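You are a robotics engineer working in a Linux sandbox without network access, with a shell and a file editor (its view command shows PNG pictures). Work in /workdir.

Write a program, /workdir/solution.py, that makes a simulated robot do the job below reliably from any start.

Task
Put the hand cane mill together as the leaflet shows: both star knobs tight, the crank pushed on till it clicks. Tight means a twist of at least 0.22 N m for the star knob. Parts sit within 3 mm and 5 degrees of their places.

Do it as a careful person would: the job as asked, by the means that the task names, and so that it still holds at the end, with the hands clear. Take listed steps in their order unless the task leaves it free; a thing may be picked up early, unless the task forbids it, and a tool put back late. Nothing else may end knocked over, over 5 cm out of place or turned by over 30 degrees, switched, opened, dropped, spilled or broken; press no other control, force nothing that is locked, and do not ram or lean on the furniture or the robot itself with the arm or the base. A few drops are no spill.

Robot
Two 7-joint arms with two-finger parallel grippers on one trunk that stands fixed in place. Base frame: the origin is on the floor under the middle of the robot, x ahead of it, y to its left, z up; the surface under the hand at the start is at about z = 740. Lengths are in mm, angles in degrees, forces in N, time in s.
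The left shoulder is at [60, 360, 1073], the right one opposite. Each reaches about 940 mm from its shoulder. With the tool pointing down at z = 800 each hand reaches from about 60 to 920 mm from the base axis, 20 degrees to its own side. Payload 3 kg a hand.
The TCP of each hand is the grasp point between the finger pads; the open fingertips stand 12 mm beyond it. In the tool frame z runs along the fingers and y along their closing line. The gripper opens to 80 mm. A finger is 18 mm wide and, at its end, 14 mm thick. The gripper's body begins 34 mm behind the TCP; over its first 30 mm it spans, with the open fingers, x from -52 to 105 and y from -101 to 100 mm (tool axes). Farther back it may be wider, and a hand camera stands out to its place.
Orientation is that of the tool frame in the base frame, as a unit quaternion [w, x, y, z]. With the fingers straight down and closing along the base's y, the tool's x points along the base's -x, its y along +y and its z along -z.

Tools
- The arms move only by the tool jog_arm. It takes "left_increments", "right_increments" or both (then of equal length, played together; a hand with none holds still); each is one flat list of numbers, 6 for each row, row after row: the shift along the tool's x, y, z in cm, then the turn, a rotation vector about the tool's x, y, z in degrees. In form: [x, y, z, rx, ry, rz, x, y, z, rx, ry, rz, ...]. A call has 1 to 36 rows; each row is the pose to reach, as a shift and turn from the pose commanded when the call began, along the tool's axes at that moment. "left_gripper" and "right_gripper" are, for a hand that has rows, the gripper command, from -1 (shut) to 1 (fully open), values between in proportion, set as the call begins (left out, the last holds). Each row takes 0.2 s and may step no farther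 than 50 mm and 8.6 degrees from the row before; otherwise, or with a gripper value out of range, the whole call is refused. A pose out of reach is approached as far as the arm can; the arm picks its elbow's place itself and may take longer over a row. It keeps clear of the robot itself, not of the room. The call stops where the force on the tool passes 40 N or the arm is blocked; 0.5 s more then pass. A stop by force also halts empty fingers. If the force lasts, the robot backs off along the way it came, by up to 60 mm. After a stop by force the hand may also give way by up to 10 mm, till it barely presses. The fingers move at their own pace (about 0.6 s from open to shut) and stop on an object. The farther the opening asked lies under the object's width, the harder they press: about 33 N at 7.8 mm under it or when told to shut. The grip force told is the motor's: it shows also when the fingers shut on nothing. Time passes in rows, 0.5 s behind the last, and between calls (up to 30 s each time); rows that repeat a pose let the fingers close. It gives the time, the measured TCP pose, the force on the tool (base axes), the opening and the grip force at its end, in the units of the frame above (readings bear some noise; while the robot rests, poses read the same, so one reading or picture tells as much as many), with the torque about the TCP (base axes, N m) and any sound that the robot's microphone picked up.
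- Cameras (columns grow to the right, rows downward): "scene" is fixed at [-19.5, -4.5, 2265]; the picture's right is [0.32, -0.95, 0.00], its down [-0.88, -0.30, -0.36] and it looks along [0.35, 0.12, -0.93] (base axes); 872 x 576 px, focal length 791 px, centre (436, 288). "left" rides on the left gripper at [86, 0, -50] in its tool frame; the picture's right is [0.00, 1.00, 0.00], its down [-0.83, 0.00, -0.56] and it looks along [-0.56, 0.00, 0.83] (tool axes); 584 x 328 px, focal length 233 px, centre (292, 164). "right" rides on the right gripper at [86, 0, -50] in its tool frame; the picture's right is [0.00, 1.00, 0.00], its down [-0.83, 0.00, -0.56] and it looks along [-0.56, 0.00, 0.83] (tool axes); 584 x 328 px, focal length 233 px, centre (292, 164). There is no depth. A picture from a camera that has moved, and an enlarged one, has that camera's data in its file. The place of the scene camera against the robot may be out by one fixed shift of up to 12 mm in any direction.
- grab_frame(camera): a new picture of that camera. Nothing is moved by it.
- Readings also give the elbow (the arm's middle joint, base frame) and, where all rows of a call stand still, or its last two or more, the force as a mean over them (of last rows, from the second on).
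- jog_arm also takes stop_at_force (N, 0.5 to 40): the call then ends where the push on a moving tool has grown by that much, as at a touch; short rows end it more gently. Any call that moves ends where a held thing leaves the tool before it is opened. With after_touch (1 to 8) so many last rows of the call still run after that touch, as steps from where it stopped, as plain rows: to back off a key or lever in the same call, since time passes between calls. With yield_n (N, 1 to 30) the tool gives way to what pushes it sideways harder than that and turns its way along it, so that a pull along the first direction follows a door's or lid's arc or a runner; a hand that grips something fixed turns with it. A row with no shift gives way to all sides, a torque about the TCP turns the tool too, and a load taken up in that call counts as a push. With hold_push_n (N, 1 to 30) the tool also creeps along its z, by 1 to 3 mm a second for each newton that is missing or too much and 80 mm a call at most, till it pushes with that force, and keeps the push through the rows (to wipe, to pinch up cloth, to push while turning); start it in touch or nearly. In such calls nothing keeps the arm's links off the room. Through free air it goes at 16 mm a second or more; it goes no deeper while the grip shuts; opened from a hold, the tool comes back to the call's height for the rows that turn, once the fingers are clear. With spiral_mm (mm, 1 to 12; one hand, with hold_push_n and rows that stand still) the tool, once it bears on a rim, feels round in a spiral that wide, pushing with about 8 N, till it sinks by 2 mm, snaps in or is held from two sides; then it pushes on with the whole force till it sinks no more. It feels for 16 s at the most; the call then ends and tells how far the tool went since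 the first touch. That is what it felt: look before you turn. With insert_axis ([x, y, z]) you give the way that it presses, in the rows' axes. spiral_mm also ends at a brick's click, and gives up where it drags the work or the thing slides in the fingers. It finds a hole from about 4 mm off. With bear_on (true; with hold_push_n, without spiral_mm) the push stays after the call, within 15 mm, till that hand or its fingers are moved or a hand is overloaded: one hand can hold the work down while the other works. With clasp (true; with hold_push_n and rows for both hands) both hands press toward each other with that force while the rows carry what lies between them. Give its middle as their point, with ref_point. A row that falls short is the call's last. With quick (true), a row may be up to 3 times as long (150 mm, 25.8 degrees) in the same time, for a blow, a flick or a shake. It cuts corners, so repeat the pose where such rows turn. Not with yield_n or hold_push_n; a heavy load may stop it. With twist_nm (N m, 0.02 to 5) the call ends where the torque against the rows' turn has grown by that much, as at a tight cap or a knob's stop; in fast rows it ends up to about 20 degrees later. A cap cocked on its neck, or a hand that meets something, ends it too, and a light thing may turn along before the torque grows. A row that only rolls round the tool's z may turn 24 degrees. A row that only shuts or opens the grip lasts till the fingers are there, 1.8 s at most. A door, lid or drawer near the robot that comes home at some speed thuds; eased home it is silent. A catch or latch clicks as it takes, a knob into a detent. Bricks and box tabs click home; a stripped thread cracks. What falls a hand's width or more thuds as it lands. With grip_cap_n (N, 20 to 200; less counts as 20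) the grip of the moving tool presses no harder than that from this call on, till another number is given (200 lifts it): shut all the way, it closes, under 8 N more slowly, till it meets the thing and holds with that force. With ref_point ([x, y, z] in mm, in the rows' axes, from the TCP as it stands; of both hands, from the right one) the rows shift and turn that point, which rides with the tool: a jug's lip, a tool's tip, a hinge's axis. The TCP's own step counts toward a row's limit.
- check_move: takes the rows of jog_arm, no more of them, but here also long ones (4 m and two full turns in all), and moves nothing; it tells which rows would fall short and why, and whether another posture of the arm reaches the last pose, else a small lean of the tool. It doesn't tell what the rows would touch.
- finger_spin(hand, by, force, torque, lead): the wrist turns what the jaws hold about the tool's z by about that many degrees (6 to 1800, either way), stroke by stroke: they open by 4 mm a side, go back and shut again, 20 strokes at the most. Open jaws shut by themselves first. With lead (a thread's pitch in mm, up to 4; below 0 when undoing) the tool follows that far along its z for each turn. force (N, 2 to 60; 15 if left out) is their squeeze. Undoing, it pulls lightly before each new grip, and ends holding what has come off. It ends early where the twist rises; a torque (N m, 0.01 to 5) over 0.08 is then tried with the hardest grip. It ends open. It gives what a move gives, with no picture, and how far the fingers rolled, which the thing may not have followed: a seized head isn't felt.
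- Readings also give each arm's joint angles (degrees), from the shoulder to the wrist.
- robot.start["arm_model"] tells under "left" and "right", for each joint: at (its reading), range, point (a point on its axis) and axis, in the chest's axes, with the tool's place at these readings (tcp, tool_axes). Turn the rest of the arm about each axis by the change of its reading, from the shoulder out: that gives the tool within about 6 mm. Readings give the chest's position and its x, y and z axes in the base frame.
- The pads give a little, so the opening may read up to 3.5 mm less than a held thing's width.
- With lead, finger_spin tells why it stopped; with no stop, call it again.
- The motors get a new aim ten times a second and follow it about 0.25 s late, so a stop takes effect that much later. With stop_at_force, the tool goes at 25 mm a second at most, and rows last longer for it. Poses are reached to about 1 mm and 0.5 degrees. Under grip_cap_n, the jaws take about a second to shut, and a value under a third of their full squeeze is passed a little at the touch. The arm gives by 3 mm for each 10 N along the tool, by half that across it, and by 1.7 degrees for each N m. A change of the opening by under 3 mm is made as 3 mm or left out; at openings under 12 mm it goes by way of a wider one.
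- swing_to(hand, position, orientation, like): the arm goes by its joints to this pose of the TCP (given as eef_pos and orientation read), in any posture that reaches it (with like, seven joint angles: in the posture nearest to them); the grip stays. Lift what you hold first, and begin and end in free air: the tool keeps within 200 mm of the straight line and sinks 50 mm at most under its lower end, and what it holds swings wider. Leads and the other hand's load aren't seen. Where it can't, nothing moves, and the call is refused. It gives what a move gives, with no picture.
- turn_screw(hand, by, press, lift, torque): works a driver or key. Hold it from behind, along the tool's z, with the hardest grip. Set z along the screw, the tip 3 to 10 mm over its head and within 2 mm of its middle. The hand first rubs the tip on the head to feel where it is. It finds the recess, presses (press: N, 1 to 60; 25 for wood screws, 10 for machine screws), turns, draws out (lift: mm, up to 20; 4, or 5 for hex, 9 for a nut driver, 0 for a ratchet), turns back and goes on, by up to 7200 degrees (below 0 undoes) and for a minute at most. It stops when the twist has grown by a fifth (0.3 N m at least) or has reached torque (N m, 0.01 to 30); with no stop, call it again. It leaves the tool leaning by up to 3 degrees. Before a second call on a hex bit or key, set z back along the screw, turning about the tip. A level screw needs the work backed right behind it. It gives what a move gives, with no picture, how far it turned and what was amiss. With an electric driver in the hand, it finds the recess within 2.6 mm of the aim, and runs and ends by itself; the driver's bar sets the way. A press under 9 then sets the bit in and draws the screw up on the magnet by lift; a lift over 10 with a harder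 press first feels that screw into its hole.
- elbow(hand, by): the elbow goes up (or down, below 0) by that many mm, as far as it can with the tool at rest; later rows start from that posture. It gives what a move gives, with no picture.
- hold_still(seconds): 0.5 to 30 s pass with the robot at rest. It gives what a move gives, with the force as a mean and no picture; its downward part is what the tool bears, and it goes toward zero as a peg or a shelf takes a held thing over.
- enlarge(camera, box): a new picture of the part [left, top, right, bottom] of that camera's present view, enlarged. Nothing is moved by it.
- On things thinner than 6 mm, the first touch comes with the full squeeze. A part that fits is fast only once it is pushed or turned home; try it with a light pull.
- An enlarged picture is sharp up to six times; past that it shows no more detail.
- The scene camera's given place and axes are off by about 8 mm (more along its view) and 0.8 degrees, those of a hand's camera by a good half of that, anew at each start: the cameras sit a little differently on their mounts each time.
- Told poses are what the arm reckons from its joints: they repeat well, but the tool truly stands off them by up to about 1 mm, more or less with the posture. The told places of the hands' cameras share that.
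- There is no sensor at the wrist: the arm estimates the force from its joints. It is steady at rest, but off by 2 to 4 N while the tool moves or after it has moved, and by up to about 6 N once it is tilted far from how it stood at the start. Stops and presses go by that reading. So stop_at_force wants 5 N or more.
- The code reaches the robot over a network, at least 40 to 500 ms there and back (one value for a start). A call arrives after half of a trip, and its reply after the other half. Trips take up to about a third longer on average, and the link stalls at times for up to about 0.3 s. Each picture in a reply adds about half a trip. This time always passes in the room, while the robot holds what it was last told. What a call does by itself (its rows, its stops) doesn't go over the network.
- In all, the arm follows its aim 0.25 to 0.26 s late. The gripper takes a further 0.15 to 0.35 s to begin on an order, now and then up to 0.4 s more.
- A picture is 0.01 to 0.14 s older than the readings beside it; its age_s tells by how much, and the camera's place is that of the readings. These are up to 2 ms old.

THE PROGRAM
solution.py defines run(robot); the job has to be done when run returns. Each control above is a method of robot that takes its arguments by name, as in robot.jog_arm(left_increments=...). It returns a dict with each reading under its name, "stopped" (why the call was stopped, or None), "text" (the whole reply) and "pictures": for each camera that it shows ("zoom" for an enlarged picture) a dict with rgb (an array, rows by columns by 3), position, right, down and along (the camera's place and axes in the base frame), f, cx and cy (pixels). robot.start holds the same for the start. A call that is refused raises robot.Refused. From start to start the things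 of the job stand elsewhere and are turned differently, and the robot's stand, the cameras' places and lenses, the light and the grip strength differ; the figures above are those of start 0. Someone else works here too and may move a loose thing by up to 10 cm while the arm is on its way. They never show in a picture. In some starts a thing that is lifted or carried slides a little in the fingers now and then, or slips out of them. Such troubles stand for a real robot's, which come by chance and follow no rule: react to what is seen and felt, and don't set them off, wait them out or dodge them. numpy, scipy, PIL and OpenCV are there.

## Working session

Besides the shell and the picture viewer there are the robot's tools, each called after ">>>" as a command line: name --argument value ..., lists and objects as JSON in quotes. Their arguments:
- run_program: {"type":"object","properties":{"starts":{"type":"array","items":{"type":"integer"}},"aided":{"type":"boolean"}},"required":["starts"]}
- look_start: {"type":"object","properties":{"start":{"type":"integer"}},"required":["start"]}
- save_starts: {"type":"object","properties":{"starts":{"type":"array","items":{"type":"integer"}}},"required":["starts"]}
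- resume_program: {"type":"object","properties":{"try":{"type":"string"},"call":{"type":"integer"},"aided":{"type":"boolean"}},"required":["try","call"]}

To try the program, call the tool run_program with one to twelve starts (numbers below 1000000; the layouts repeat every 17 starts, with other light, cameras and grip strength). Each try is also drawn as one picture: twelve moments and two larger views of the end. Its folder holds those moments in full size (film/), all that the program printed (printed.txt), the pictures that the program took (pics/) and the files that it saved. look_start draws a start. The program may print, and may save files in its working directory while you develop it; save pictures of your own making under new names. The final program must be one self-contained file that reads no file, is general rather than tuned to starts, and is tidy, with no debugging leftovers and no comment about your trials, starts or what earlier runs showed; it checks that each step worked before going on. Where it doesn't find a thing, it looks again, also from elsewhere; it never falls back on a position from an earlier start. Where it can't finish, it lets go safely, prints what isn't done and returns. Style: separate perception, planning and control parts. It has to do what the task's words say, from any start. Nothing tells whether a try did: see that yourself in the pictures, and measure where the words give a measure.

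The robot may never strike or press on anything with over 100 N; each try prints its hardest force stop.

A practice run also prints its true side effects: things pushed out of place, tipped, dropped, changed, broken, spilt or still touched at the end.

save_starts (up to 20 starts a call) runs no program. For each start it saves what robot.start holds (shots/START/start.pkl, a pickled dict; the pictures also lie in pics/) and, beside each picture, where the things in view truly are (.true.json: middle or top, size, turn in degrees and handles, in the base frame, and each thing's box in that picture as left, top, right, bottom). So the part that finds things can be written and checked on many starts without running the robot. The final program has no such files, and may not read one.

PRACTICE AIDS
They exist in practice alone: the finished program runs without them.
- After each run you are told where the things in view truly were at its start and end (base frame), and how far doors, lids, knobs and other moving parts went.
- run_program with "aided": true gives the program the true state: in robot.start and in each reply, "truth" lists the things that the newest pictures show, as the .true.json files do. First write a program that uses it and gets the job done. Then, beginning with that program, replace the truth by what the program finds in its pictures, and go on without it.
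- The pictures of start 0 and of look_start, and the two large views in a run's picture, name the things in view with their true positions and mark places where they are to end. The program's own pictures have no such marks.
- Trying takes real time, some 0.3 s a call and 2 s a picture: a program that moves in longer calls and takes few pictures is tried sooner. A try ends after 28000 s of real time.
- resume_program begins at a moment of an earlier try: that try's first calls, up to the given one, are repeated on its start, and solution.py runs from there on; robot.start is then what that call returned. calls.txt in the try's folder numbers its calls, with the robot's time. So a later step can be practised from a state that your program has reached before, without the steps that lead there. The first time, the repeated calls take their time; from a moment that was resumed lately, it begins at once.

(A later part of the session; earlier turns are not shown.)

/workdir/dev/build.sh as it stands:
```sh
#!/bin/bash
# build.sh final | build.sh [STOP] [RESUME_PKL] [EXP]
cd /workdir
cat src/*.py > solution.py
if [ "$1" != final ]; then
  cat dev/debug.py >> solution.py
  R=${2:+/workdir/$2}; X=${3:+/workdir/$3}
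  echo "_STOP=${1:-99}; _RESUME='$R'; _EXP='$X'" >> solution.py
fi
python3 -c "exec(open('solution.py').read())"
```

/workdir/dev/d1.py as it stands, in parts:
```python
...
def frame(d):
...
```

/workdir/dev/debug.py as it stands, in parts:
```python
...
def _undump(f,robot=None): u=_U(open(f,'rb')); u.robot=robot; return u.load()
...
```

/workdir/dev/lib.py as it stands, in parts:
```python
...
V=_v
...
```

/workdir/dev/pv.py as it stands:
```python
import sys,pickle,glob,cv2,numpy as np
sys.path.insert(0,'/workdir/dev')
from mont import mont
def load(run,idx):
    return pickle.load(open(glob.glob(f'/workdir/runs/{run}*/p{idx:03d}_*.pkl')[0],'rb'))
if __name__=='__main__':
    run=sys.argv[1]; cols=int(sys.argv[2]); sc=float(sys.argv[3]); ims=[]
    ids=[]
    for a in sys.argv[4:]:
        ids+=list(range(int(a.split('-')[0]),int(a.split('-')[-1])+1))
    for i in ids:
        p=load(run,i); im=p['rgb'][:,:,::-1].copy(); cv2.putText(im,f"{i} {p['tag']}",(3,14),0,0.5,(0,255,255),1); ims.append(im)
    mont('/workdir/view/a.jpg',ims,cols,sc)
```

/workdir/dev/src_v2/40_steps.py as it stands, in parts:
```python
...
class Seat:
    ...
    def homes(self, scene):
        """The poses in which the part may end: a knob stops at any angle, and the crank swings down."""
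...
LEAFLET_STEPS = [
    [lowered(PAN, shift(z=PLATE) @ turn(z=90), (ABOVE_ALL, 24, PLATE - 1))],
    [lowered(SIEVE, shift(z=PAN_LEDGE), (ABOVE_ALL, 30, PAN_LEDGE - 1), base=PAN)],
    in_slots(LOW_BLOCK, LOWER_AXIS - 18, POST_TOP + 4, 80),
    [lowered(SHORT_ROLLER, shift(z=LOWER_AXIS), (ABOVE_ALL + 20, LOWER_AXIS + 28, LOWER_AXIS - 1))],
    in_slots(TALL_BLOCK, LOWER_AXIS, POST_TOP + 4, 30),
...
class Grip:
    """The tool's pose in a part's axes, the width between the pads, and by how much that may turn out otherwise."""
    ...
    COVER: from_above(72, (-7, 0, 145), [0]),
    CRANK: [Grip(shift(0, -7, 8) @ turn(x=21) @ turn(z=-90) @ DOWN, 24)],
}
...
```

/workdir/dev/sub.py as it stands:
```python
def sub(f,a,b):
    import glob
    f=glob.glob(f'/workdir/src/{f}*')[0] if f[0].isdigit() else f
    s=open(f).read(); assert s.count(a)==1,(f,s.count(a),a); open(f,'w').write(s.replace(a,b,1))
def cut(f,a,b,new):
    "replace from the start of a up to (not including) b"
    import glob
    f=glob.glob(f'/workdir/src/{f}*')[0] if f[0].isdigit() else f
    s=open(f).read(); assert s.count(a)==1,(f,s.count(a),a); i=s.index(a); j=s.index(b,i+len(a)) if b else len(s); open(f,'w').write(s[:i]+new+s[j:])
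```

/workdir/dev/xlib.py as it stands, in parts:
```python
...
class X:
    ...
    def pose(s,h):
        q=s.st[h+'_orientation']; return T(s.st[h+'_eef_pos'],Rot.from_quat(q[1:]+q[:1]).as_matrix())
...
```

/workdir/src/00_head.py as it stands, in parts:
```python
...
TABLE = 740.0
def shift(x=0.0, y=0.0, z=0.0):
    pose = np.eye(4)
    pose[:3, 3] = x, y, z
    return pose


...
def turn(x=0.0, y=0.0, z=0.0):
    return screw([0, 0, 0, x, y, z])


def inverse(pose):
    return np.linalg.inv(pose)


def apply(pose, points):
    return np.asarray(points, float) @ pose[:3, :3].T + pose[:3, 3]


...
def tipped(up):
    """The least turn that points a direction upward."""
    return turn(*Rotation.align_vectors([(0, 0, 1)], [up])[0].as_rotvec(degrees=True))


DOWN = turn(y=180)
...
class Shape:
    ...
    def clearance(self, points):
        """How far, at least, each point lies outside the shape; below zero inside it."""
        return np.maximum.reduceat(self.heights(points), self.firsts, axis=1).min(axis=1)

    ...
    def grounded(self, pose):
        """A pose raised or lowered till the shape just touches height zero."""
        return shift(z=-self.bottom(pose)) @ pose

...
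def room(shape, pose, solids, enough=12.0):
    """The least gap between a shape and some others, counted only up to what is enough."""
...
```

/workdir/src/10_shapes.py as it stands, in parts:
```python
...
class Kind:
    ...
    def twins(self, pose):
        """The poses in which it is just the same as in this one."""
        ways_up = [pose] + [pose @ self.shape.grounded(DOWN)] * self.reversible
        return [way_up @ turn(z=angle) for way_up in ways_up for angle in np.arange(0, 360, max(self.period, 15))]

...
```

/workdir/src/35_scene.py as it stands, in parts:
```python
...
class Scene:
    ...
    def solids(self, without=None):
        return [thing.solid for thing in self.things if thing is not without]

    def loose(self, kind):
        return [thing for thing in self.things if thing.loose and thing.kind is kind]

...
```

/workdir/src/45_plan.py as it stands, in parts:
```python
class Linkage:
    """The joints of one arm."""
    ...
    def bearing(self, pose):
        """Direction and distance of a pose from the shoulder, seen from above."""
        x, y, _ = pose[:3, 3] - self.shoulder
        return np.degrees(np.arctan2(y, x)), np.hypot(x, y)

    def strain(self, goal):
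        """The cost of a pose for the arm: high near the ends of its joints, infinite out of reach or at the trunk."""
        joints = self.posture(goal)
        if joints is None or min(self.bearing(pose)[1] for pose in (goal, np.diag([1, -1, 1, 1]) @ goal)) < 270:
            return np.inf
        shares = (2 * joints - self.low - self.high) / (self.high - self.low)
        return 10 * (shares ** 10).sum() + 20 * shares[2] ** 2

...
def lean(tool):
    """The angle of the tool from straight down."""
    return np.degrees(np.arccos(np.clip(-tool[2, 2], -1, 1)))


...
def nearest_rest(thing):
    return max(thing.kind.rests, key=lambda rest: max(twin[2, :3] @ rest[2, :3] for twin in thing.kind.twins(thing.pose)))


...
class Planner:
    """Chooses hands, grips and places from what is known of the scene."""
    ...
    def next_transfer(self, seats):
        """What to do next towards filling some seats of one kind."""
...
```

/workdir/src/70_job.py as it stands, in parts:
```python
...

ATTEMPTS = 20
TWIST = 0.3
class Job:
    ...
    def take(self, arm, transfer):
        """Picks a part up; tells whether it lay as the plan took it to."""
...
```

```bash
cd /workdir && cat > dev/p2.py <<'EOF'
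from lib import *; from lib import _undump
st=pickle.load(open('shots/0/start.pkl','rb')); L={h:Linkage(st,h) for h in('left','right')}
def at_step(s,i):
    sc=_undump(f'dev/scene{s}.pkl')
    for step in LEAFLET_STEPS[:i]:
        for seat in step:
            th=sc.loose(seat.kind)[0]; th.pose=seat.homes(sc)[0]; th.loose=False
    return sc
def settle_(th):
    r=nearest_rest(th); tw=max(th.kind.twins(th.pose),key=lambda t:t[2,:3]@r[2,:3])
    m=th.middle; R=tipped(tw[:3,:3]@r[2,:3]); th.pose=shift(z=TABLE)@th.kind.shape.grounded(shift(*m)@R@shift(*-m)@tw)
def chain(sc,seats):
    pl=Planner(sc,L); out=[]; seats=list(seats)
    for n in range(10):
        try: p=pl.next_transfer(seats)
        except Setback as e: return out+['FAIL']
        out.append(f"{p.hand[0]}{p.take.cost:.0f}" if p.seat else f"[{p.thing.kind.name[:3]}:{p.hand[0]}{p.take.cost:.0f} w{p.grip.width:.0f} t{lean(p.take.pose@p.grip.pose):.0f}>{lean(p.leave.pose@p.grip.pose):.0f}]")
        p.thing.pose=p.leave.pose
        if p.seat:
            p.thing.loose=False; seats.remove(p.seat)
            if not seats: return out
        else: settle_(p.thing)
    return out+['LOOP']
if __name__=='__main__':
  rng=np.random.default_rng(int(sys.argv[1])); mode=sys.argv[2]
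  for i in map(int,sys.argv[3:]):
    kind=LEAFLET_STEPS[i][0].kind
    for j,rest in enumerate(kind.rests):
      for rep in range(2):
        s=rng.integers(12); sc=at_step(s,i); seats=list(LEAFLET_STEPS[i])
        if len(seats)>1:
            seat=seats.pop(rng.integers(2)); th=sc.loose(kind)[0]; th.pose=seat.homes(sc)[0]; th.loose=False
        th=sc.loose(kind)[0]; c=th.middle if mode=='own' else sc.frame.middle
        while True:
            p=shift(*c[:2]+rng.uniform(-1,1,2)*(100 if mode=='own' else 170),TABLE)@turn(z=rng.uniform(0,360))@rest
            if room(kind.shape,p,sc.solids(th),3)>1 and sc.table.clearance(p[None,:3,3])[0]<-30: break
        th.pose=p; t=time.time(); r=chain(sc,seats)
        print(kind.name[:6],j,'s',s,V(apply(inverse(sc.frame.pose),p[:3,3])[:2] if mode!='own' else p[:2,3],0),' '.join(r),'%.0fs'%(time.time()-t),flush=True)
EOF
(timeout 550 dev/py dev/p2.py 1 own 0 1 2 3 4 5 > /tmp/a.txt 2>&1 & timeout 550 dev/py dev/p2.py 2 own 6 7 8 9 10 11 > /tmp/b.txt 2>&1; wait); cat /tmp/a.txt /tmp/b.txt
```

```text
juice  0 s 5 [363 292] r2 0s
juice  0 s 6 [418 329] r2 0s
juice  1 s 10 [391 170] FAIL 0s
juice  1 s 9 [485 253] [pul:l5 w5 t6>6] FAIL 0s
pulp s 0 s 4 [314 441] FAIL 0s
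pulp s 0 s 4 [329 485] [pul:l7 w5 t30>30] l2 1s
pulp s 1 s 8 [647 633] [gea:l2 w72 t0>0] [sho:l2 w44 t0>2] [lon:l2 w44 t0>2] FAIL 1s
pulp s 1 s 11 [442 593] FAIL 0s
low be 0 s 3 [354 93] l4 0s
low be 0 s 9 [371 61] r2 0s
low be 1 s 4 [359 232] [low:r11 w38 t54>30] r2 2s
low be 1 s 8 [660 10] [low:l3 w38 t0>0] [low:l8 w38 t36>51] l3 2s
low be 2 s 6 [515 -196] [low:r7 w25 t18>54] r2 1s
low be 2 s 8 [525 -18] [low:l8 w25 t24>51] l2 2s
low be 3 s 4 [363 107] [low:r6 w38 t18>60] [low:l10 w38 t54>30] l2 2s
low be 3 s 10 [588 52] [low:r7 w38 t30>57] [low:r8 w38 t36>51] r2 1s
short  0 s 0 [592 403] l3 0s
short  0 s 8 [599 402] l3 0s
tall b 0 s 10 [599 -191] r2 0s
tall b 0 s 1 [489 -79] r2 0s
tall b 1 s 2 [957 -124] FAIL 1s
tall b 1 s 3 [473 -129] [tal:l7 w38 t30>60] l3 1s
tall b 2 s 4 [650 85] [tal:l5 w25 t24>51] l2 2s
tall b 2 s 8 [415 -21] [tal:r6 w25 t30>60] l2 1s
long r 0 s 4 [670 468] [gea:l2 w72 t0>0] FAIL 1s
long r 0 s 6 [822 163] [pin:l4 w25 t0>0] [bri:r4 w58 t0>0] FAIL 1s
pinned 0 s 10 [627 75] r3 0s
pinned 0 s 4 [324 88] r2 0s
pinned 1 s 6 [474 -231] [pin:l8 w38 t36>51] l2 1s
pinned 1 s 8 [469 256] [pin:r9 w38 t36>51] l2 1s
pinned 2 s 11 [384 -160] [pin:l7 w25 t36>51] l2 1s
pinned 2 s 3 [437 253] [pin:r10 w25 t60>30] l3 1s
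pinned 3 s 11 [432 -144] [pin:l4 w38 t4>36] [pin:l10 w38 t54>30] l2 2s
pinned 3 s 8 [357 212] [pin:r3 w38 t2>42] [pin:r8 w38 t36>51] l2 1s
pinned 4 s 6 [512 -215] [pin:l2 w25 t1>54] [pin:l7 w25 t36>51] l2 1s
pinned 4 s 7 [549 -357] [pin:r4 w25 t17>36] [pin:r10 w25 t60>30] r2 1s
rubber 0 s 5 [476 -129] l2 1s
rubber 0 s 1 [526 -117] r2 0s
rubber 1 s 3 [469 -105] [rub:r6 w22 t30>51] l2 4s
rubber 1 s 3 [628 -168] [rub:r11 w22 t30>51] l2 4s
bridge 0 s 9 [843 84] FAIL 0s
bridge 0 s 7 [786 -77] [bri:r11 w58 t42>42] r2 0s
star k 0 s 6 [698 -12] [sta:r4 w32 t12>12] r2 2s
star k 0 s 11 [563 -45] r2 0s
star k 1 s 5 [537 -234] [sta:l6 w36 t10>54] l2 1s
star k 1 s 2 [649 -30] [sta:r6 w36 t10>54] l2 1s
star k 2 s 10 [733 -106] [sta:r8 w36 t18>57] l2 1s
star k 2 s 1 [370 -398] [sta:r16 w36 t24>57] r2 1s
star k 3 s 9 [798 90] [sta:l6 w36 t0>0] [sta:r9 w36 t30>54] [sta:r9 w36 t30>57] l2 3s
star k 3 s 9 [693 -61] [sta:r9 w36 t30>54] [sta:r9 w36 t30>57] l2 1s
gear c 0 s 2 [821 499] l2 0s
gear c 0 s 2 [758 605] l15 0s
gear c 1 s 1 [822 413] [gea:l24 w72 t0>0] [gea:l6 w72 t30>60] l2 1s
gear c 1 s 2 [793 669] [gea:l7 w72 t30>60] l2 0s
gear c 2 s 9 [396 435] [gea:l8 w32 t30>60] l2 0s
gear c 2 s 1 [697 507] [gea:l9 w32 t30>60] l2 0s
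gear c 3 s 8 [772 592] [gea:l18 w72 t24>51] l2 0s
gear c 3 s 3 [738 674] [gea:l5 w72 t18>60] l5 0s
gear c 4 s 7 [726 78] [gea:l8 w32 t30>60] l4 0s
gear c 4 s 3 [766 682] [gea:l7 w32 t12>12] [gea:l9 w32 t30>60] l4 0s
gear c 5 s 6 [798 453] [gea:l7 w72 t30>57] [gea:l6 w72 t30>60] l7 0s
gear c 5 s 4 [606 556] [gea:l7 w72 t36>54] [gea:l6 w72 t30>60] l2 0s
crank 0 s 5 [765 -70] r5 0s
crank 0 s 10 [698 -241] r5 0s
crank 1 s 1 [675 -374] FAIL 1s
crank 1 s 4 [699 -317] FAIL 1s
```

```bash
cd /workdir && cat > /tmp/e4.py <<'EOF'
from sub import *
sub('45','min(self.bearing(pose)[1] for pose in (goal, np.diag([1, -1, 1, 1]) @ goal)) < 270:','self.bearing(goal)[1] < 220 or self.bearing(np.diag([1, -1, 1, 1]) @ goal)[1] < 270:')
sub('40','CRANK: [Grip(shift(0, -7, 8) @ turn(x=21) @ turn(z=-90) @ DOWN, 24)],','CRANK: [Grip(side @ shift(0, -7, 8) @ turn(x=21) @ turn(z=-90) @ DOWN, 24) for side in (turn(), DOWN)],')
sub('70','ATTEMPTS = 20','ATTEMPTS = 30')
EOF
dev/py /tmp/e4.py; bash dev/build.sh
```

```text
(no output)
```

>>> run_program --starts '[12,13,14,15,16,0,2,4]' --aided true

```text
start 12: the program ran to its end; ended at 1321 s after 545 calls; force stops 0; side effects: none; picture: runs/025_start12/film.png
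truly, at the start (base frame, mm): juice pan middle [501.0, 329.0, 752.0], turned -150.0 degrees; pulp sieve middle [585.0, 648.0, 750.0], turned -110.0 degrees; low bearing block middle [807.0, -242.0, 749.0], turned -158.0 degrees; tall bearing block middle [402.0, 71.0, 764.0], turned 46.0 degrees; pinned bearing block middle [716.0, -170.0, 755.0], turned -172.0 degrees; rubber buffer middle [553.0, -379.0, 748.0], turned 32.0 degrees; low bearing block middle [522.0, -199.0, 749.0], turned -28.0 degrees; tall bearing block middle [499.0, -127.0, 764.0], turned -150.0 degrees; pinned bearing block middle [452.0, -20.0, 755.0], turned -88.0 degrees; rubber buffer middle [551.0, -314.0, 748.0], turned 133.0 degrees; short roller middle [634.0, 430.0, 776.0], turned -4.0 degrees; long roller middle [716.0, 410.0, 776.0], turned -4.0 degrees; bridge plate middle [706.0, 29.0, 759.0], turned -115.0 degrees; gear cover middle [790.0, 351.0, 811.0], turned -2.0 degrees; star knob middle [425.0, -281.0, 754.0], turned -104.0 degrees; star knob middle [416.0, -90.0, 754.0], turned 121.0 degrees
truly, at the end (base frame, mm): juice pan middle [553.0, 113.0, 762.0], turned 91.0 degrees; pulp sieve middle [554.0, 113.0, 772.0], turned 91.0 degrees; tall bearing block middle [552.0, 171.0, 836.0], turned -89.0 degrees; pinned bearing block middle [552.0, 171.0, 876.0], turned 91.0 degrees; rubber buffer middle [552.0, 171.0, 887.0], turned -151.0 degrees; short roller middle [553.0, 125.0, 812.0], turned 1.0 degrees; long roller middle [553.0, 111.0, 861.0], turned -179.0 degrees; bridge plate middle [552.0, 113.0, 901.0], turned -89.0 degrees; gear cover middle [551.0, 205.0, 821.0], turned -89.0 degrees; star knob middle [533.0, 54.0, 920.0], turned -67.0 degrees; star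 knob middle [573.0, 171.0, 920.0], turned 115.0 degrees; crank middle [556.0, -13.0, 817.0], turned 179.0 degrees
The mill is put together.
filled 17 cpu 49 wall 1657 rss 195

start 13: the program ran to its end; ended at 1554 s after 611 calls; force stops 0; side effects: none; picture: runs/025_start13/film.png
truly, at the start (base frame, mm): juice pan middle [414.0, 269.0, 752.0], turned -110.0 degrees; pulp sieve middle [524.0, 557.0, 750.0], turned -109.0 degrees; low bearing block middle [407.0, -380.0, 749.0], turned 155.0 degrees; tall bearing block middle [508.0, -319.0, 764.0], turned 133.0 degrees; pinned bearing block middle [710.0, -60.0, 755.0], turned -171.0 degrees; rubber buffer middle [773.0, -371.0, 748.0], turned -1.0 degrees; low bearing block middle [619.0, -66.0, 749.0], turned -69.0 degrees; tall bearing block middle [416.0, -295.0, 764.0], turned -125.0 degrees; pinned bearing block middle [352.0, 65.0, 755.0], turned -173.0 degrees; rubber buffer middle [472.0, -380.0, 748.0], turned -83.0 degrees; short roller middle [627.0, 377.0, 776.0], turned 17.0 degrees; long roller middle [711.0, 389.0, 776.0], turned 17.0 degrees; bridge plate middle [688.0, 101.0, 759.0], turned -78.0 degrees; gear cover middle [642.0, 560.0, 811.0], turned -5.0 degrees; star knob middle [389.0, -102.0, 754.0], turned -178.0 degrees; star knob middle [775.0, -299.0, 754.0], turned -74.0 degrees
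truly, at the end (base frame, mm): juice pan middle [549.0, 86.0, 762.0], turned -93.0 degrees; pulp sieve middle [549.0, 87.0, 772.0], turned 87.0 degrees; tall bearing block middle [553.0, 146.0, 836.0], turned -94.0 degrees; pinned bearing block middle [553.0, 146.0, 876.0], turned -94.0 degrees; low bearing block middle [545.0, 29.0, 803.0], turned -94.0 degrees; tall bearing block middle [545.0, 30.0, 836.0], turned -94.0 degrees; pinned bearing block middle [545.0, 30.0, 876.0], turned 86.0 degrees; rubber buffer middle [552.0, 146.0, 887.0], turned 5.0 degrees; short roller middle [549.0, 98.0, 812.0], turned -4.0 degrees; long roller middle [549.0, 86.0, 861.0], turned 176.0 degrees; bridge plate middle [550.0, 86.0, 901.0], turned -93.0 degrees; gear cover middle [555.0, 180.0, 821.0], turned -93.0 degrees; star knob middle [524.0, 31.0, 920.0], turned 173.0 degrees; star knob middle [574.0, 144.0, 920.0], turned -71.0 degrees; crank middle [540.0, -38.0, 817.0], turned 175.0 degrees
The mill is put together.
filled 17 cpu 88 wall 1861 rss 198

start 14: the program ran to its end; ended at 3596 s after 1285 calls; force stops 0; side effects: none; picture: runs/025_start14/film.png
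truly, at the start (base frame, mm): juice pan middle [410.0, 290.0, 752.0], turned -122.0 degrees; pulp sieve middle [376.0, 546.0, 750.0], turned 66.0 degrees; low bearing block middle [497.0, 79.0, 749.0], turned -152.0 degrees; tall bearing block middle [849.0, -83.0, 764.0], turned -91.0 degrees; pinned bearing block middle [777.0, 47.0, 755.0], turned -176.0 degrees; rubber buffer middle [490.0, 191.0, 748.0], turned 152.0 degrees; low bearing block middle [502.0, -58.0, 749.0], turned -3.0 degrees; tall bearing block middle [680.0, 59.0, 764.0], turned 14.0 degrees; pinned bearing block middle [390.0, 111.0, 755.0], turned -161.0 degrees; rubber buffer middle [674.0, 129.0, 748.0], turned 52.0 degrees; short roller middle [637.0, 508.0, 776.0], turned -9.0 degrees; long roller middle [718.0, 482.0, 776.0], turned -9.0 degrees; bridge plate middle [755.0, 226.0, 759.0], turned -101.0 degrees; gear cover middle [800.0, 656.0, 811.0], turned 34.0 degrees; star knob middle [577.0, 71.0, 754.0], turned 137.0 degrees; star knob middle [601.0, -292.0, 754.0], turned -112.0 degrees
truly, at the end (base frame, mm): juice pan middle [580.0, 231.0, 762.0], turned -88.0 degrees; pulp sieve middle [582.0, 231.0, 772.0], turned -87.0 degrees; low bearing block middle [583.0, 176.0, 803.0], turned -87.0 degrees; tall bearing block middle [577.0, 292.0, 836.0], turned 93.0 degrees; tall bearing block middle [584.0, 175.0, 836.0], turned 93.0 degrees; pinned bearing block middle [584.0, 175.0, 876.0], turned 93.0 degrees; short roller middle [580.0, 245.0, 812.0], turned 3.0 degrees; long roller middle [580.0, 231.0, 861.0], turned 3.0 degrees; bridge plate middle [581.0, 233.0, 901.0], turned 93.0 degrees; gear cover middle [800.0, 656.0, 811.0], turned 34.0 degrees; star knob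 middle [563.0, 174.0, 920.0], turned -173.0 degrees; star knob middle [605.0, -289.0, 754.0], turned -114.0 degrees; crank middle [686.0, -137.0, 753.0], turned 26.0 degrees
Stopped: the star knob stuck 11 mm short of where it was to go.
Not fitted: star knob, star knob, gear cover, crank.
filled 13 cpu 100 wall 3886 rss 230

start 15: the program ran to its end; ended at 1375 s after 565 calls; force stops 0; side effects: none; picture: runs/025_start15/film.png
truly, at the start (base frame, mm): juice pan middle [463.0, 275.0, 752.0], turned 17.0 degrees; pulp sieve middle [478.0, 526.0, 750.0], turned -120.0 degrees; low bearing block middle [718.0, 139.0, 749.0], turned 67.0 degrees; tall bearing block middle [675.0, 36.0, 764.0], turned -3.0 degrees; pinned bearing block middle [865.0, 225.0, 755.0], turned 16.0 degrees; rubber buffer middle [507.0, -330.0, 748.0], turned -33.0 degrees; low bearing block middle [725.0, -47.0, 749.0], turned 37.0 degrees; tall bearing block middle [586.0, -8.0, 764.0], turned 124.0 degrees; pinned bearing block middle [500.0, 48.0, 755.0], turned -91.0 degrees; rubber buffer middle [825.0, -124.0, 748.0], turned 73.0 degrees; short roller middle [716.0, 403.0, 776.0], turned -1.0 degrees; long roller middle [799.0, 389.0, 776.0], turned -1.0 degrees; bridge plate middle [777.0, 80.0, 759.0], turned -96.0 degrees; gear cover middle [838.0, 571.0, 811.0], turned -144.0 degrees; star knob middle [405.0, 124.0, 754.0], turned 3.0 degrees; star knob middle [705.0, -106.0, 754.0], turned -10.0 degrees
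truly, at the end (base frame, mm): juice pan middle [623.0, 157.0, 762.0], turned -96.0 degrees; pulp sieve middle [624.0, 156.0, 772.0], turned 84.0 degrees; tall bearing block middle [618.0, 97.0, 836.0], turned 85.0 degrees; pinned bearing block middle [629.0, 213.0, 876.0], turned 85.0 degrees; pinned bearing block middle [618.0, 97.0, 876.0], turned -96.0 degrees; rubber buffer middle [629.0, 213.0, 887.0], turned 173.0 degrees; short roller middle [624.0, 164.0, 812.0], turned -5.0 degrees; long roller middle [623.0, 153.0, 861.0], turned 175.0 degrees; bridge plate middle [624.0, 154.0, 901.0], turned -96.0 degrees; gear cover middle [633.0, 247.0, 821.0], turned -95.0 degrees; star knob middle [597.0, 99.0, 920.0], turned -10.0 degrees; star knob middle [650.0, 211.0, 920.0], turned 50.0 degrees; crank middle [612.0, 29.0, 817.0], turned 170.0 degrees
The mill is put together.
filled 17 cpu 70 wall 1678 rss 215

start 16: the program ran to its end; ended at 1373 s after 581 calls; force stops 0; side effects: none; picture: runs/025_start16/film.png
truly, at the start (base frame, mm): juice pan middle [466.0, 344.0, 752.0], turned 78.0 degrees; pulp sieve middle [484.0, 510.0, 750.0], turned -76.0 degrees; low bearing block middle [681.0, 25.0, 749.0], turned -70.0 degrees; tall bearing block middle [822.0, -72.0, 764.0], turned 76.0 degrees; pinned bearing block middle [435.0, 164.0, 755.0], turned 168.0 degrees; low bearing block middle [708.0, -79.0, 749.0], turned 96.0 degrees; tall bearing block middle [598.0, -22.0, 764.0], turned 126.0 degrees; pinned bearing block middle [721.0, -175.0, 755.0], turned -91.0 degrees; rubber buffer middle [653.0, -272.0, 748.0], turned 159.0 degrees; short roller middle [612.0, 475.0, 776.0], turned 15.0 degrees; long roller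 middle [697.0, 485.0, 776.0], turned 15.0 degrees; bridge plate middle [715.0, 196.0, 759.0], turned -66.0 degrees; gear cover middle [704.0, 684.0, 811.0], turned 67.0 degrees; star knob middle [595.0, -359.0, 754.0], turned 80.0 degrees; star knob middle [393.0, -5.0, 754.0], turned -143.0 degrees; crank middle [581.0, -154.0, 753.0], turned -32.0 degrees
truly, at the end (base frame, mm): juice pan middle [551.0, 168.0, 762.0], turned 92.0 degrees; pulp sieve middle [551.0, 169.0, 772.0], turned -88.0 degrees; tall bearing block middle [555.0, 111.0, 836.0], turned -87.0 degrees; pinned bearing block middle [555.0, 111.0, 876.0], turned -87.0 degrees; short roller middle [552.0, 179.0, 812.0], turned 3.0 degrees; long roller middle [552.0, 167.0, 861.0], turned -177.0 degrees; bridge plate middle [553.0, 168.0, 901.0], turned -87.0 degrees; gear cover middle [548.0, 261.0, 821.0], turned -88.0 degrees; star knob middle [534.0, 110.0, 920.0], turned 113.0 degrees; star knob middle [570.0, 228.0, 920.0], turned -121.0 degrees; crank middle [558.0, 43.0, 817.0], turned 5.0 degrees
The mill is put together.
filled 17 cpu 55 wall 1723 rss 202

start 0: the program ran to its end; ended at 3658 s after 1398 calls; force stops 0; side effects: none; picture: runs/025_start0/film.png
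truly, at the start (base frame, mm): juice pan middle [355.0, 92.0, 752.0], turned -100.0 degrees; pulp sieve middle [699.0, 691.0, 750.0], turned 119.0 degrees; low bearing block middle [416.0, 286.0, 749.0], turned -148.0 degrees; tall bearing block middle [520.0, 62.0, 764.0], turned -121.0 degrees; pinned bearing block middle [437.0, -145.0, 755.0], turned -140.0 degrees; rubber buffer middle [770.0, -267.0, 748.0], turned 6.0 degrees; low bearing block middle [690.0, -298.0, 749.0], turned 11.0 degrees; tall bearing block middle [511.0, -70.0, 764.0], turned -82.0 degrees; pinned bearing block middle [672.0, 2.0, 755.0], turned -128.0 degrees; rubber buffer middle [711.0, -63.0, 748.0], turned -178.0 degrees; short roller middle [658.0, 440.0, 776.0], turned 11.0 degrees; long roller middle [743.0, 443.0, 776.0], turned 11.0 degrees; bridge plate middle [709.0, 127.0, 759.0], turned -102.0 degrees; gear cover middle [389.0, 418.0, 811.0], turned 13.0 degrees; star knob middle [542.0, -226.0, 754.0], turned 87.0 degrees; star knob middle [594.0, 35.0, 754.0], turned -92.0 degrees
truly, at the end (base frame, mm): juice pan middle [550.0, 204.0, 762.0], turned -93.0 degrees; pulp sieve middle [551.0, 203.0, 772.0], turned 87.0 degrees; tall bearing block middle [553.0, 262.0, 836.0], turned -93.0 degrees; pinned bearing block middle [553.0, 262.0, 876.0], turned -93.0 degrees; tall bearing block middle [547.0, 146.0, 836.0], turned 87.0 degrees; pinned bearing block middle [546.0, 146.0, 876.0], turned -93.0 degrees; short roller middle [551.0, 214.0, 812.0], turned -3.0 degrees; long roller middle [550.0, 202.0, 861.0], turned -3.0 degrees; bridge plate middle [550.0, 204.0, 901.0], turned 87.0 degrees; gear cover middle [389.0, 418.0, 811.0], turned 13.0 degrees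; star knob middle [574.0, 261.0, 923.0], turned -108.0 degrees; star knob middle [526.0, 147.0, 920.0], turned -128.0 degrees; crank middle [671.0, -151.0, 753.0], turned -12.0 degrees
Stopped: the star knob could not be brought to hand.
Not fitted: star knob, gear cover, crank.
filled 14 cpu 1239 wall 4079 rss 202

start 2: the program ran to its end; ended at 1195 s after 549 calls; force stops 0; side effects: none; picture: runs/025_start2/film.png
truly, at the start (base frame, mm): juice pan middle [450.0, 291.0, 752.0], turned -43.0 degrees; pulp sieve middle [651.0, 596.0, 750.0], turned -52.0 degrees; low bearing block middle [603.0, -355.0, 749.0], turned 15.0 degrees; tall bearing block middle [651.0, -267.0, 764.0], turned 83.0 degrees; pinned bearing block middle [822.0, -10.0, 755.0], turned -27.0 degrees; rubber buffer middle [659.0, -17.0, 748.0], turned -142.0 degrees; low bearing block middle [650.0, 30.0, 749.0], turned -103.0 degrees; tall bearing block middle [898.0, -185.0, 764.0], turned 166.0 degrees; pinned bearing block middle [498.0, -24.0, 755.0], turned -165.0 degrees; rubber buffer middle [730.0, -140.0, 748.0], turned 179.0 degrees; short roller middle [726.0, 360.0, 776.0], turned 4.0 degrees; long roller middle [811.0, 353.0, 776.0], turned 4.0 degrees; bridge plate middle [796.0, 119.0, 759.0], turned -70.0 degrees; gear cover middle [861.0, 562.0, 811.0], turned -56.0 degrees; star knob middle [690.0, -78.0, 754.0], turned -124.0 degrees; star knob middle [385.0, -149.0, 754.0], turned 118.0 degrees
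truly, at the end (base frame, mm): juice pan middle [614.0, 169.0, 762.0], turned -93.0 degrees; pulp sieve middle [614.0, 168.0, 772.0], turned -93.0 degrees; tall bearing block middle [611.0, 111.0, 836.0], turned 87.0 degrees; pinned bearing block middle [617.0, 227.0, 876.0], turned 87.0 degrees; tall bearing block middle [616.0, 227.0, 836.0], turned -93.0 degrees; short roller middle [614.0, 180.0, 812.0], turned -3.0 degrees; long roller middle [613.0, 167.0, 861.0], turned -3.0 degrees; bridge plate middle [614.0, 168.0, 901.0], turned -93.0 degrees; gear cover middle [854.0, 560.0, 811.0], turned -56.0 degrees; star knob middle [590.0, 112.0, 920.0], turned -138.0 degrees; star knob middle [638.0, 226.0, 920.0], turned 165.0 degrees; crank middle [746.0, -235.0, 753.0], turned -1.0 degrees; roller rest middle [769.0, 352.0, 759.0], turned -86.0 degrees; basin middle [1033.0, 649.0, 771.0], turned -93.0 degrees; cane mill leaflet middle [984.0, 211.0, 873.0], turned -95.0 degrees
Stopped: the left hand did not arrive: out of reach.
Not fitted: gear cover, crank.
filled 15 cpu 50 wall 1437 rss 200

start 4: the program ran to its end; ended at 1507 s after 679 calls; force stops 0; side effects: none; picture: runs/025_start4/film.png
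truly, at the start (base frame, mm): juice pan middle [398.0, 294.0, 752.0], turned -125.0 degrees; pulp sieve middle [399.0, 507.0, 750.0], turned -83.0 degrees; low bearing block middle [710.0, 1.0, 749.0], turned 170.0 degrees; tall bearing block middle [592.0, -77.0, 764.0], turned -3.0 degrees; pinned bearing block middle [300.0, 170.0, 755.0], turned 109.0 degrees; rubber buffer middle [505.0, 43.0, 748.0], turned -41.0 degrees; low bearing block middle [429.0, 181.0, 749.0], turned -27.0 degrees; tall bearing block middle [577.0, 44.0, 764.0], turned 86.0 degrees; pinned bearing block middle [597.0, -10.0, 755.0], turned 147.0 degrees; rubber buffer middle [789.0, -161.0, 748.0], turned 115.0 degrees; short roller middle [654.0, 399.0, 776.0], turned -1.0 degrees; long roller middle [737.0, 384.0, 776.0], turned -1.0 degrees; bridge plate middle [682.0, 184.0, 759.0], turned -76.0 degrees; gear cover middle [684.0, 585.0, 811.0], turned -40.0 degrees; star knob middle [488.0, -35.0, 754.0], turned 118.0 degrees; star knob middle [480.0, -192.0, 754.0], turned -105.0 degrees
truly, at the end (base frame, mm): juice pan middle [534.0, 161.0, 762.0], turned -91.0 degrees; pulp sieve middle [535.0, 160.0, 772.0], turned -91.0 degrees; pinned bearing block middle [535.0, 222.0, 876.0], turned 89.0 degrees; rubber buffer middle [535.0, 222.0, 887.0], turned 12.0 degrees; short roller middle [534.0, 174.0, 812.0], turned -1.0 degrees; long roller middle [533.0, 162.0, 861.0], turned 179.0 degrees; bridge plate middle [534.0, 163.0, 901.0], turned -91.0 degrees; gear cover middle [535.0, 255.0, 821.0], turned -91.0 degrees; star knob middle [511.0, 106.0, 920.0], turned 112.0 degrees; star knob middle [556.0, 221.0, 920.0], turned -126.0 degrees; crank middle [531.0, 38.0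, 817.0], turned 172.0 degrees
The mill is put together.
filled 17 cpu 92 wall 1814 rss 207
```

```bash
cd /workdir; cat dev/lg.sh; sed -n '/STEP 9/,$p' runs/025_start14/log.txt | cut -c1-260 | sed 's/ q \[[^]]*\]//' | head -60
```

```text
#!/bin/bash
# lg.sh 011_10 [FROM_PATTERN] [all]  : log without (or with) call lines
f=/workdir/runs/${1/_/_start}/log.txt
sed -n "/${2:-.}/,\$p" $f | grep -v '^  File\|^    \|^Traceback\|^<run_path\|^$' | if [ -n "$3" ]; then cat; else grep -v '^  [0-9].*\] $\|remeasure frame'; fi | sed "s/'stop_at_force'/sf/; s/'gripper'/g/; s/ jog_a//" | cut -c1-${W:-170}
==== STEP 9 star knob call 424 t 756.4
PLAN star knob right seat from [576 69] to [563 173 904] cost 2+0 w 32.5 lean 0
  426 760s l jog_a n8  [579.2 232.7 1079.9] F [-2 -1 -3] M [0.14 -0.26 -0.26] w 64.8 
  427 763s l swing n0  [99.3 690.1 1132.8] F [-0 1 -1] M [-0.14 -0.10 -0.06] w 64.8 
  428 768s r swing n0  [490.5 -2.0 1080.0] F [0 -0 0] M [-0.14 -0.05 0.16] w 29.2 
  429 772s r jog_a n13 {'gripper': 0.15} [576.5 69.8 828.5] F [2 -1 -0] M [0.02 0.02 0.18] w 46.2 
inspect star k  0.59 [-0.2 1.3 0.0 0.0 -0.0 0.5] truth-est [-0.1 1.2 0.7] tilt 0 <62>
  432 776s r jog_a n15 {'stop_at_force': 8.0} [577.6 69.7 764.1] F [1 0 -0] M [-0.15 0.04 0.12] w 46.2 
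  433 778s r jog_a n1 {'grip_cap_n': 200, 'gripper': -1.0} [577.6 69.6 763.7] F [1 -0 -0] M [-0.07 0.06 0.12] w 33.2 
  434 779s r jog_a n5  [576.7 69.5 827.7] F [0 -1 -1] M [0.10 -0.09 0.06] w 33.2 
  435 783s r jog_a n14  [561.9 174.5 966.0] F [-0 -1 -1] M [0.08 0.01 0.22] w 33.2 
held star k 0.66 [-0.1 -0.1 -0.4 0.4 0.3 -0.1] truth-est [0.2 0.7 1.0] tilt 1 <63>
remeasure frame True [0.4 0.4 0.0 -0.0 -0.0 0.0]
  438 785s r jog_a n2 {'stop_at_force': 8.0} [563.7 172.9 964.8] F [2 -1 -0] M [0.04 0.13 0.16] w 33.2 
  439 786s r jog_a n1 {'stop_at_force': 8.0} [562.8 173.4 964.4] F [2 -1 -0] M [0.04 0.07 0.14] w 33.2 
  440 788s r jog_a n8 {'stop_at_force': 8.0} [562.7 173.6 947.0] F [1 -0 -0] M [-0.24 0.07 0.11] w 33.2 
held star k 0.65 [0.0 0.0 -0.1 0.3 0.2 -0.0] truth-est [-0.6 0.4 0.9] tilt 1 <64>
remeasure frame True [0.3 0.4 -0.1 -0.0 -0.0 -0.0]
  443 790s r jog_a n2 {'stop_at_force': 8.0} [562.7 173.5 947.0] F [2 -0 -0] M [-0.13 0.10 0.13] w 33.2 
  444 792s r jog_a n6 {'stop_at_force': 8.0} [563.1 173.5 936.7] F [1 0 2] M [-0.14 0.04 0.10] w 33.2 ## {'stopped': "stopped in row 6 (right hand): TOUCH"}
  445 862s r finge n0 {'by': 1800, 'force': 15, 'torque': 0.3, 'lead': 1.25} [562.9 174.0 933.3] F [1 -1 -0] M [0.14 0.16 0.21] w 51.6 ## {'fingers rolled': 1050.0, 'strokes': 7}
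  446 928s r finge n0 {'by': 1800, 'force': 15, 'torque': 0.3, 'lead': 1.25} [563.2 173.6 931.1] F [0 -0 -0] M [0.01 -0.16 0.15] w 51.6 ## {'fingers rolled': 900.0, 'strokes': 6}
  447 966s r finge n0 {'by': 1800, 'force': 15, 'torque': 0.3, 'lead': 1.25} [563.4 173.5 930.8] F [2 -0 0] M [0.03 0.04 0.12] w 51.8 ## {'stopped': 'the twist at the wrist rose to the torque asked for', 'fingers rolled': 215.0, 'str
  448 1034s r finge n0 {'by': np.float64(-1030.0), 'force': 15, 'torque': 0.6, 'lead': -1.25} [563.0 173.4 934.2] F [1 -0 1] M [-0.12 0.07 0.00] w 50.8 ## {'fingers rolled': -840.0, 'strokes': 6}
!! SETBACK the star knob bound on its thread
  449 1037s r jog_a n11  [444.7 47.2 1079.0] F [1 0 0] M [0.02 0.12 0.14] w 50.8 
  450 1042s r swing n0  [100.1 -690.3 1133.1] F [1 -1 -0] M [0.07 0.20 0.15] w 50.8 
  457 1050s l swing n0  [604.3 243.8 1080.1] F [-1 2 -1] M [-0.23 -0.29 -0.11] w 64.8 
  458 1053s l jog_a n7 {'gripper': 1.0} [603.5 244.8 986.7] F [0 -1 -2] M [0.18 -0.04 -0.17] w 79.9 
  461 1058s l jog_a n17 {'gripper': 1.0} [634.7 132.1 987.6] F [-0 0 -1] M [-0.09 0.02 -0.10] w 79.9 
  464 1064s l jog_a n24 {'gripper': 1.0} [542.1 164.9 966.9] F [-1 -0 -1] M [0.10 -0.08 -0.26] w 79.9 
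  465 1066s l jog_a n8 {'gripper': 1.0} [516.2 173.3 927.0] F [-1 0 -0] M [-0.11 -0.12 -0.10] w 79.9 
leads star k ['[562 167 922]', '[613 208 760]', '[436 249 898]'] <65>
  468 1071s l jog_a n13 {'gripper': 1.0} [558.6 158.4 1029.2] F [-1 1 -2] M [-0.10 -0.08 -0.20] w 79.9 
  471 1078s l jog_a n25 {'gripper': 1.0} [566.5 174.6 1029.1] F [-0 -1 -0] M [0.06 -0.01 -0.13] w 79.9 
  472 1079s l jog_a n4 {'gripper': 1.0} [567.8 176.4 1029.2] F [-0 0 -1] M [-0.15 -0.04 -0.06] w 79.9 
  475 1084s l jog_a n16 {'gripper': 1.0} [554.2 171.7 1028.8] F [-1 1 -2] M [-0.09 0.03 -0.12] w 79.9 
identify star k [562 167 922] True star k 0.43 [563 174 935] up [0.00 0.00 -1.00] truth-est [0.5 0.1 -11.9] tilt 0 <66>
PLAN star knob right seat from [599 -296] to [563 173 904] cost 2+0 w 32.5 lean 0
  478 1102s l jog_a n6  [554.6 171.4 1079.5] F [-0 -1 -2] M [-0.03 0.11 -0.04] w 79.9 
  479 1106s l swing n0  [99.8 689.3 1133.3] F [-0 2 -0] M [-0.13 0.07 -0.07] w 79.9 
  480 1109s r swing n0  [599.1 -295.9 1079.4] F [2 -0 0] M [0.04 -0.06 0.22] w 50.8 
  481 1113s r jog_a n11 {'gripper': 0.15} [599.4 -297.7 829.1] F [1 -1 1] M [0.05 -0.11 0.35] w 45.9 
inspect star k  0.62 [-1.7 3.4 0.0 0.0 -0.0 0.7] truth-est [0.2 1.1 0.6] tilt 0 <67>
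  484 1117s r jog_a n14 {'stop_at_force': 8.0} [600.9 -293.2 763.8] F [0 0 0] M [0.06 -0.04 0.30] w 45.9 
  485 1119s r jog_a n1 {'grip_cap_n': 200, 'gripper': -1.0} [600.6 -293.1 763.1] F [1 -0 -0] M [0.12 0.04 0.16] w 33.2 
  486 1121s r jog_a n5  [600.9 -292.9 828.9] F [1 -1 0] M [0.24 0.11 0.09] w 33.2 
  487 1126s r jog_a n23  [563.8 173.2 963.5] F [2 0 0] M [0.05 0.22 0.23] w 33.2 
held star k 0.66 [0.1 -0.0 -0.3 0.1 0.2 0.0] truth-est [0.2 1.1 0.4] tilt 0 <68>
remeasure frame True [0.2 0.2 -0.2 -0.0 -0.0 0.0]
  490 1128s r jog_a n2 {'stop_at_force': 8.0} [563.3 173.7 964.2] F [1 -0 -1] M [0.07 0.11 0.22] w 33.2 
  491 1129s r jog_a n1 {'stop_at_force': 8.0} [562.6 172.7 964.2] F [1 0 -1] M [0.10 0.16 0.19] w 33.2 
  492 1130s r jog_a n1 {'stop_at_force': 8.0} [562.6 172.7 964.0] F [1 0 -1] M [0.09 0.16 0.20] w 33.2 
  493 1131s r jog_a n1 {'stop_at_force': 8.0} [562.3 174.1 963.8] F [1 -0 0] M [0.12 0.13 0.13] w 33.2 
  494 1132s r jog_a n1 {'stop_at_force': 8.0} [563.1 173.5 965.2] F [1 0 -0] M [-0.08 0.13 0.03] w 33.2 
  495 1134s r jog_a n8 {'stop_at_force': 8.0} [563.4 173.7 959.4] F [1 -1 0] M [0.19 0.15 0.21] w 33.2 ## {'stopped': "stopped in row 6 (right hand): TOUCH"}
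  496 1151s r jog_a n3 {'hold_push_n': 8.0, 'spiral_mm': 3, 'insert_axis': [-0.0012518788719851118, 0.0013791889917896733, 0.999998265317003]} [559.8 174.4 959.4] F [1 -4 8] M [0.02 0.14 -0.03] w 33.2 ## {'the right tool went since t
  497 1153s r jog_a n6 {'stop_at_force': 8.0} [559.6 174.8 959.4] F [-0 -0 0] M [0.03 0.04 -0.01] w 33.2 ## {'stopped': "stopped in row 4 (right hand): TOUCH"}
  498 1170s r jog_a n3 {'hold_push_n': 8.0, 'spiral_mm': 5, 'insert_axis': [0.0029503430926056755, 0.0029065362314483673, 0.9999914237246096]} [557.0 170.6 959.1] F [3 -1 8] M [0.01 -0.05 0.12] w 33.2 ## {'the right tool went since t
  499 1172s r jog_a n6 {'stop_at_force': 8.0} [556.1 171.2 958.9] F [1 0 0] M [-0.05 0.05 0.07] w 33.2 ## {'stopped': "stopped in row 4 (right hand): TOUCH"}
```

```bash
cd /workdir && sed -n '/STEP 9/,$p' runs/025_start0/log.txt | sed 's/ q \[[^]]*\]//' | cut -c1-290 | grep -v "jog_a\|swing\|elbow" | head -40;  sed -n '/STEP 10/,$p' runs/025_start2/log.txt | cut -c1-260 | head -22
```

```text
==== STEP 9 star knob call 368 t 629.3
PLAN star knob right seat from [594 35] to [525 146 904] cost 2+0 w 32.5 lean 0
inspect star k  0.69 [-0.1 -0.7 -0.0 0.0 0.0 -0.7] truth-est [0.2 0.7 0.7] tilt 0 <58>
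held star k 0.66 [-0.1 0.0 -0.2 -0.0 0.3 0.0] truth-est [0.3 -0.2 1.0] tilt 0 <59>
remeasure frame True [0.3 0.3 0.0 -0.0 -0.0 -0.0]
held star k 0.63 [0.0 -0.0 -0.0 -0.0 0.1 0.0] truth-est [0.4 0.5 0.9] tilt 0 <60>
remeasure frame True [0.3 0.2 -0.1 -0.0 -0.0 -0.0]
  393 731s r finge n0 {'by': 1800, 'force': 15, 'torque': 0.3, 'lead': 1.25} [525.8 146.4 934.3] F [-0 0 0] M [0.19 0.13 -0.03] w 51.8 ## {'fingers rolled': 1050.0, 'strokes': 7}
  394 797s r finge n0 {'by': 1800, 'force': 15, 'torque': 0.3, 'lead': 1.25} [525.9 146.6 931.6] F [0 0 0] M [0.16 -0.12 -0.05] w 51.5 ## {'fingers rolled': 890.0, 'strokes': 6}
  395 834s r finge n0 {'by': 1800, 'force': 15, 'torque': 0.3, 'lead': 1.25} [525.5 147.1 930.6] F [1 -1 -0] M [0.13 0.09 -0.19] w 51.8 ## {'stopped': 'the twist at the wrist rose to the torque asked for', 'fingers rolled': 216.0, 'strokes': 4}
confirm star k True 0.60 vis 0.98 [-0.0 0.7 0.1 -0.0 -0.0 55.0] truth-est [0.6 -0.2 1.6] tilt 0 <61>
PLAN star knob left seat from [544 -224] to [574 261 904] cost 2+0 w 32.5 lean 0
inspect star k  0.58 [2.1 -0.1 -0.0 -0.0 -0.0 -0.6] truth-est [0.2 -0.8 0.7] tilt 0 <62>
held star k 0.45 [-0.5 0.1 -0.1 0.0 0.0 -0.0] truth-est [-0.1 0.1 0.3] tilt 0 <63>
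remeasure frame True [-0.3 -0.2 0.1 0.0 0.0 -0.0]
held star k 0.39 [-0.2 -0.0 0.1 0.0 0.2 0.0] truth-est [-0.3 -0.4 0.4] tilt 0 <64>
remeasure frame True [-0.3 -0.1 -0.0 0.0 -0.0 -0.0]
  422 940s l finge n0 {'by': 1800, 'force': 15, 'torque': 0.3, 'lead': 1.25} [574.0 260.5 934.1] F [-2 -1 -0] M [0.04 -0.06 0.05] w 51.5 ## {'fingers rolled': 1060.0, 'strokes': 7}
  423 1005s l finge n0 {'by': 1800, 'force': 15, 'torque': 0.3, 'lead': 1.25} [574.4 260.4 931.4] F [-1 -1 -0] M [-0.20 0.20 0.27] w 51.5 ## {'fingers rolled': 910.0, 'strokes': 6}
  424 1040s l finge n0 {'by': 1800, 'force': 15, 'torque': 0.3, 'lead': 1.25} [574.3 260.7 930.9] F [0 -0 0] M [-0.32 0.22 0.06] w 51.8 ## {'stopped': 'the twist at the wrist rose to the torque asked for', 'fingers rolled': 184.0, 'strokes': 4}
  425 1108s l finge n0 {'by': np.float64(-1001.0), 'force': 15, 'torque': 0.6, 'lead': -1.25} [574.3 261.0 933.5] F [0 -1 -2] M [0.02 0.14 0.01] w 50.8 ## {'fingers rolled': -860.0, 'strokes': 6}
!! SETBACK the star knob bound on its thread
refresh new star knob [648 295 754] 0.36 up [-0.0 0.0 1.0] truth-est [-73.8 -34.4 169.0] tilt 0
identify star k [648 295 757] False <65>
refresh new star knob [648 295 754] 0.37 up [-0.0 0.0 1.0] truth-est [-73.8 -34.4 169.0] tilt 0
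PLAN star knob left MOVE from [648 295] to [510 570 740] cost 24+2 w 32.5 lean 0
identify star k [648 295 757] False <66>
refresh new star knob [648 295 754] 0.36 up [-0.0 0.0 1.0] truth-est [-73.8 -34.2 169.0] tilt 0
identify star k [648 295 757] False <67>
refresh new star knob [648 295 754] 0.36 up [-0.0 0.0 1.0] truth-est [-73.8 -34.4 169.0] tilt 0
PLAN star knob left MOVE from [648 295] to [510 570 740] cost 26+6 w 36 lean 0
identify star k [648 295 757] False <68>
refresh new star knob [648 295 754] 0.37 up [-0.0 -0.0 1.0] truth-est [-73.7 -34.2 169.0] tilt 0
identify star k [648 295 757] False <69>
refresh new star knob [648 295 754] 0.36 up [-0.0 0.0 1.0] truth-est [-73.8 -34.4 169.0] tilt 0
PLAN star knob left MOVE from [648 295] to [510 570 740] cost 26+2 w 32.5 lean 0
identify star k [648 295 757] False <70>
refresh new star knob [648 295 754] 0.37 up [0.0 -0.0 1.0] truth-est [-73.7 -34.2 169.0] tilt 0
identify star k [647 295 757] False <71>
refresh new star knob [648 295 754] 0.36 up [-0.0 0.0 1.0] truth-est [-73.8 -34.4 169.0] tilt 0
==== STEP 10 gear cover call 501 t 1115.8
  503 1119s r jog_a n10  [478.5 12.0 1079.4] F [2 -1 0] M [-0.06 0.04 -0.09] w 39.8 q [10 2 32 115 -1 63 -75] 
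  504 1122s r swing n0  [99.2 -689.8 1132.9] F [2 0 -0] M [-0.17 0.35 -0.02] w 39.8 q [-80 -42 -2 147 -1 74 -22] 
  505 1125s l swing n0  [600.8 505.6 1080.1] F [2 0 -0] M [-0.02 0.27 -0.08] w 40.2 q [-21 2 6 115 -0 63 -15] 
  506 1128s l jog_a n11 {'gripper': 1.0} [818.2 565.3 981.4] F [1 0 1] M [0.07 0.12 -0.08] w 80.0 q [-15 54 -0 48 0 77 -15] 
identify gear c [867 559 818] True gear c 0.72 [861 562 811] up [0.00 -0.00 1.00] truth-est [0.4 0.0 -0.5] tilt 0 <71>
PLAN gear cover left MOVE from [861 562] to [660 600 740] cost 4+4 w 32 lean 0
  509 1134s l jog_a n9 {'gripper': 0.15} [835.2 545.2 943.3] F [2 -2 -1] M [0.27 0.26 -0.07] w 46.0 q [-12 61 -5 42 4 77 19] 
inspect gear c  0.76 [0.1 0.7 -0.0 -0.0 -0.0 0.8] truth-est [-0.2 -0.3 -0.5] tilt 0 <72>
  512 1137s l jog_a n14 {'stop_at_force': 8.0} [836.5 546.1 878.4] F [1 0 2] M [0.11 0.07 0.03] w 46.0 q [-11 64 -5 45 5 71 19] 
  513 1139s l jog_a n1 {'grip_cap_n': 200, 'gripper': -1.0} [836.4 546.2 877.9] F [1 0 1] M [0.11 0.03 0.03] w 32.0 q [-11 64 -5 45 5 70 19] 
  514 1140s l jog_a n5  [836.3 544.7 942.5] F [2 1 -2] M [-0.05 0.27 -0.04] w 32.0 q [-12 62 -5 40 4 78 19] 
  515 1142s l jog_a n14  [834.6 544.5 988.2] F [2 -0 -1] M [0.04 0.30 -0.06] w 32.0 q [-12 64 -5 30 4 86 20] ## {'left hand out of reach, approached as far as the arm can': 'row 2 (row 2: the arm is stretched; short by 9.0 mm and 0.0 degrees)'}
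!! SETBACK the left hand did not arrive: out of reach
  516 1142s l jog_a n8  [833.8 544.2 999.4] F [1 -1 -2] M [0.17 0.02 -0.04] w 32.0 q [-12 65 -4 25 4 89 20] ## {'left hand out of reach, approached as far as the arm can': 'row 1 (row 1: the arm is stretched; short by 24.0 mm and 0.0 degrees)'}
!! SETBACK the left hand did not arrive: out of reach
  517 1143s l jog_a n9  [831.2 544.3 1010.6] F [3 -2 -2] M [0.19 0.30 0.03] w 32.0 q [-13 62 -2 29 2 88 20] ## {'left hand out of reach, approached as far as the arm can': 'row 1 (row 1: the arm is stretched; short by 12.0 mm and 0.0 degrees)'}
!! SETBACK the left hand did not arrive: out of reach
  518 1145s l jog_a n9  [829.5 542.9 1022.5] F [2 -2 -3] M [0.31 0.19 0.04] w 32.0 q [-13 62 -2 28 2 90 20] ## {'left hand out of reach, approached as far as the arm can': 'row 3 (row 3: the arm is stretched; short by 3.0 mm and 0.0 degrees)'}
!! SETBACK the left hand did not arrive: out of reach
  519 1146s l jog_a n9  [829.8 543.8 1022.0] F [0 -2 -2] M [0.21 0.03 -0.05] w 32.0 q [-13 63 -2 27 2 90 20] ## {'left hand out of reach, approached as far as the arm can': 'row 4 (row 4: the arm is stretched; short by 5.0 mm and 0.0 degrees)'}
!! SETBACK the left hand did not arrive: out of reach
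```

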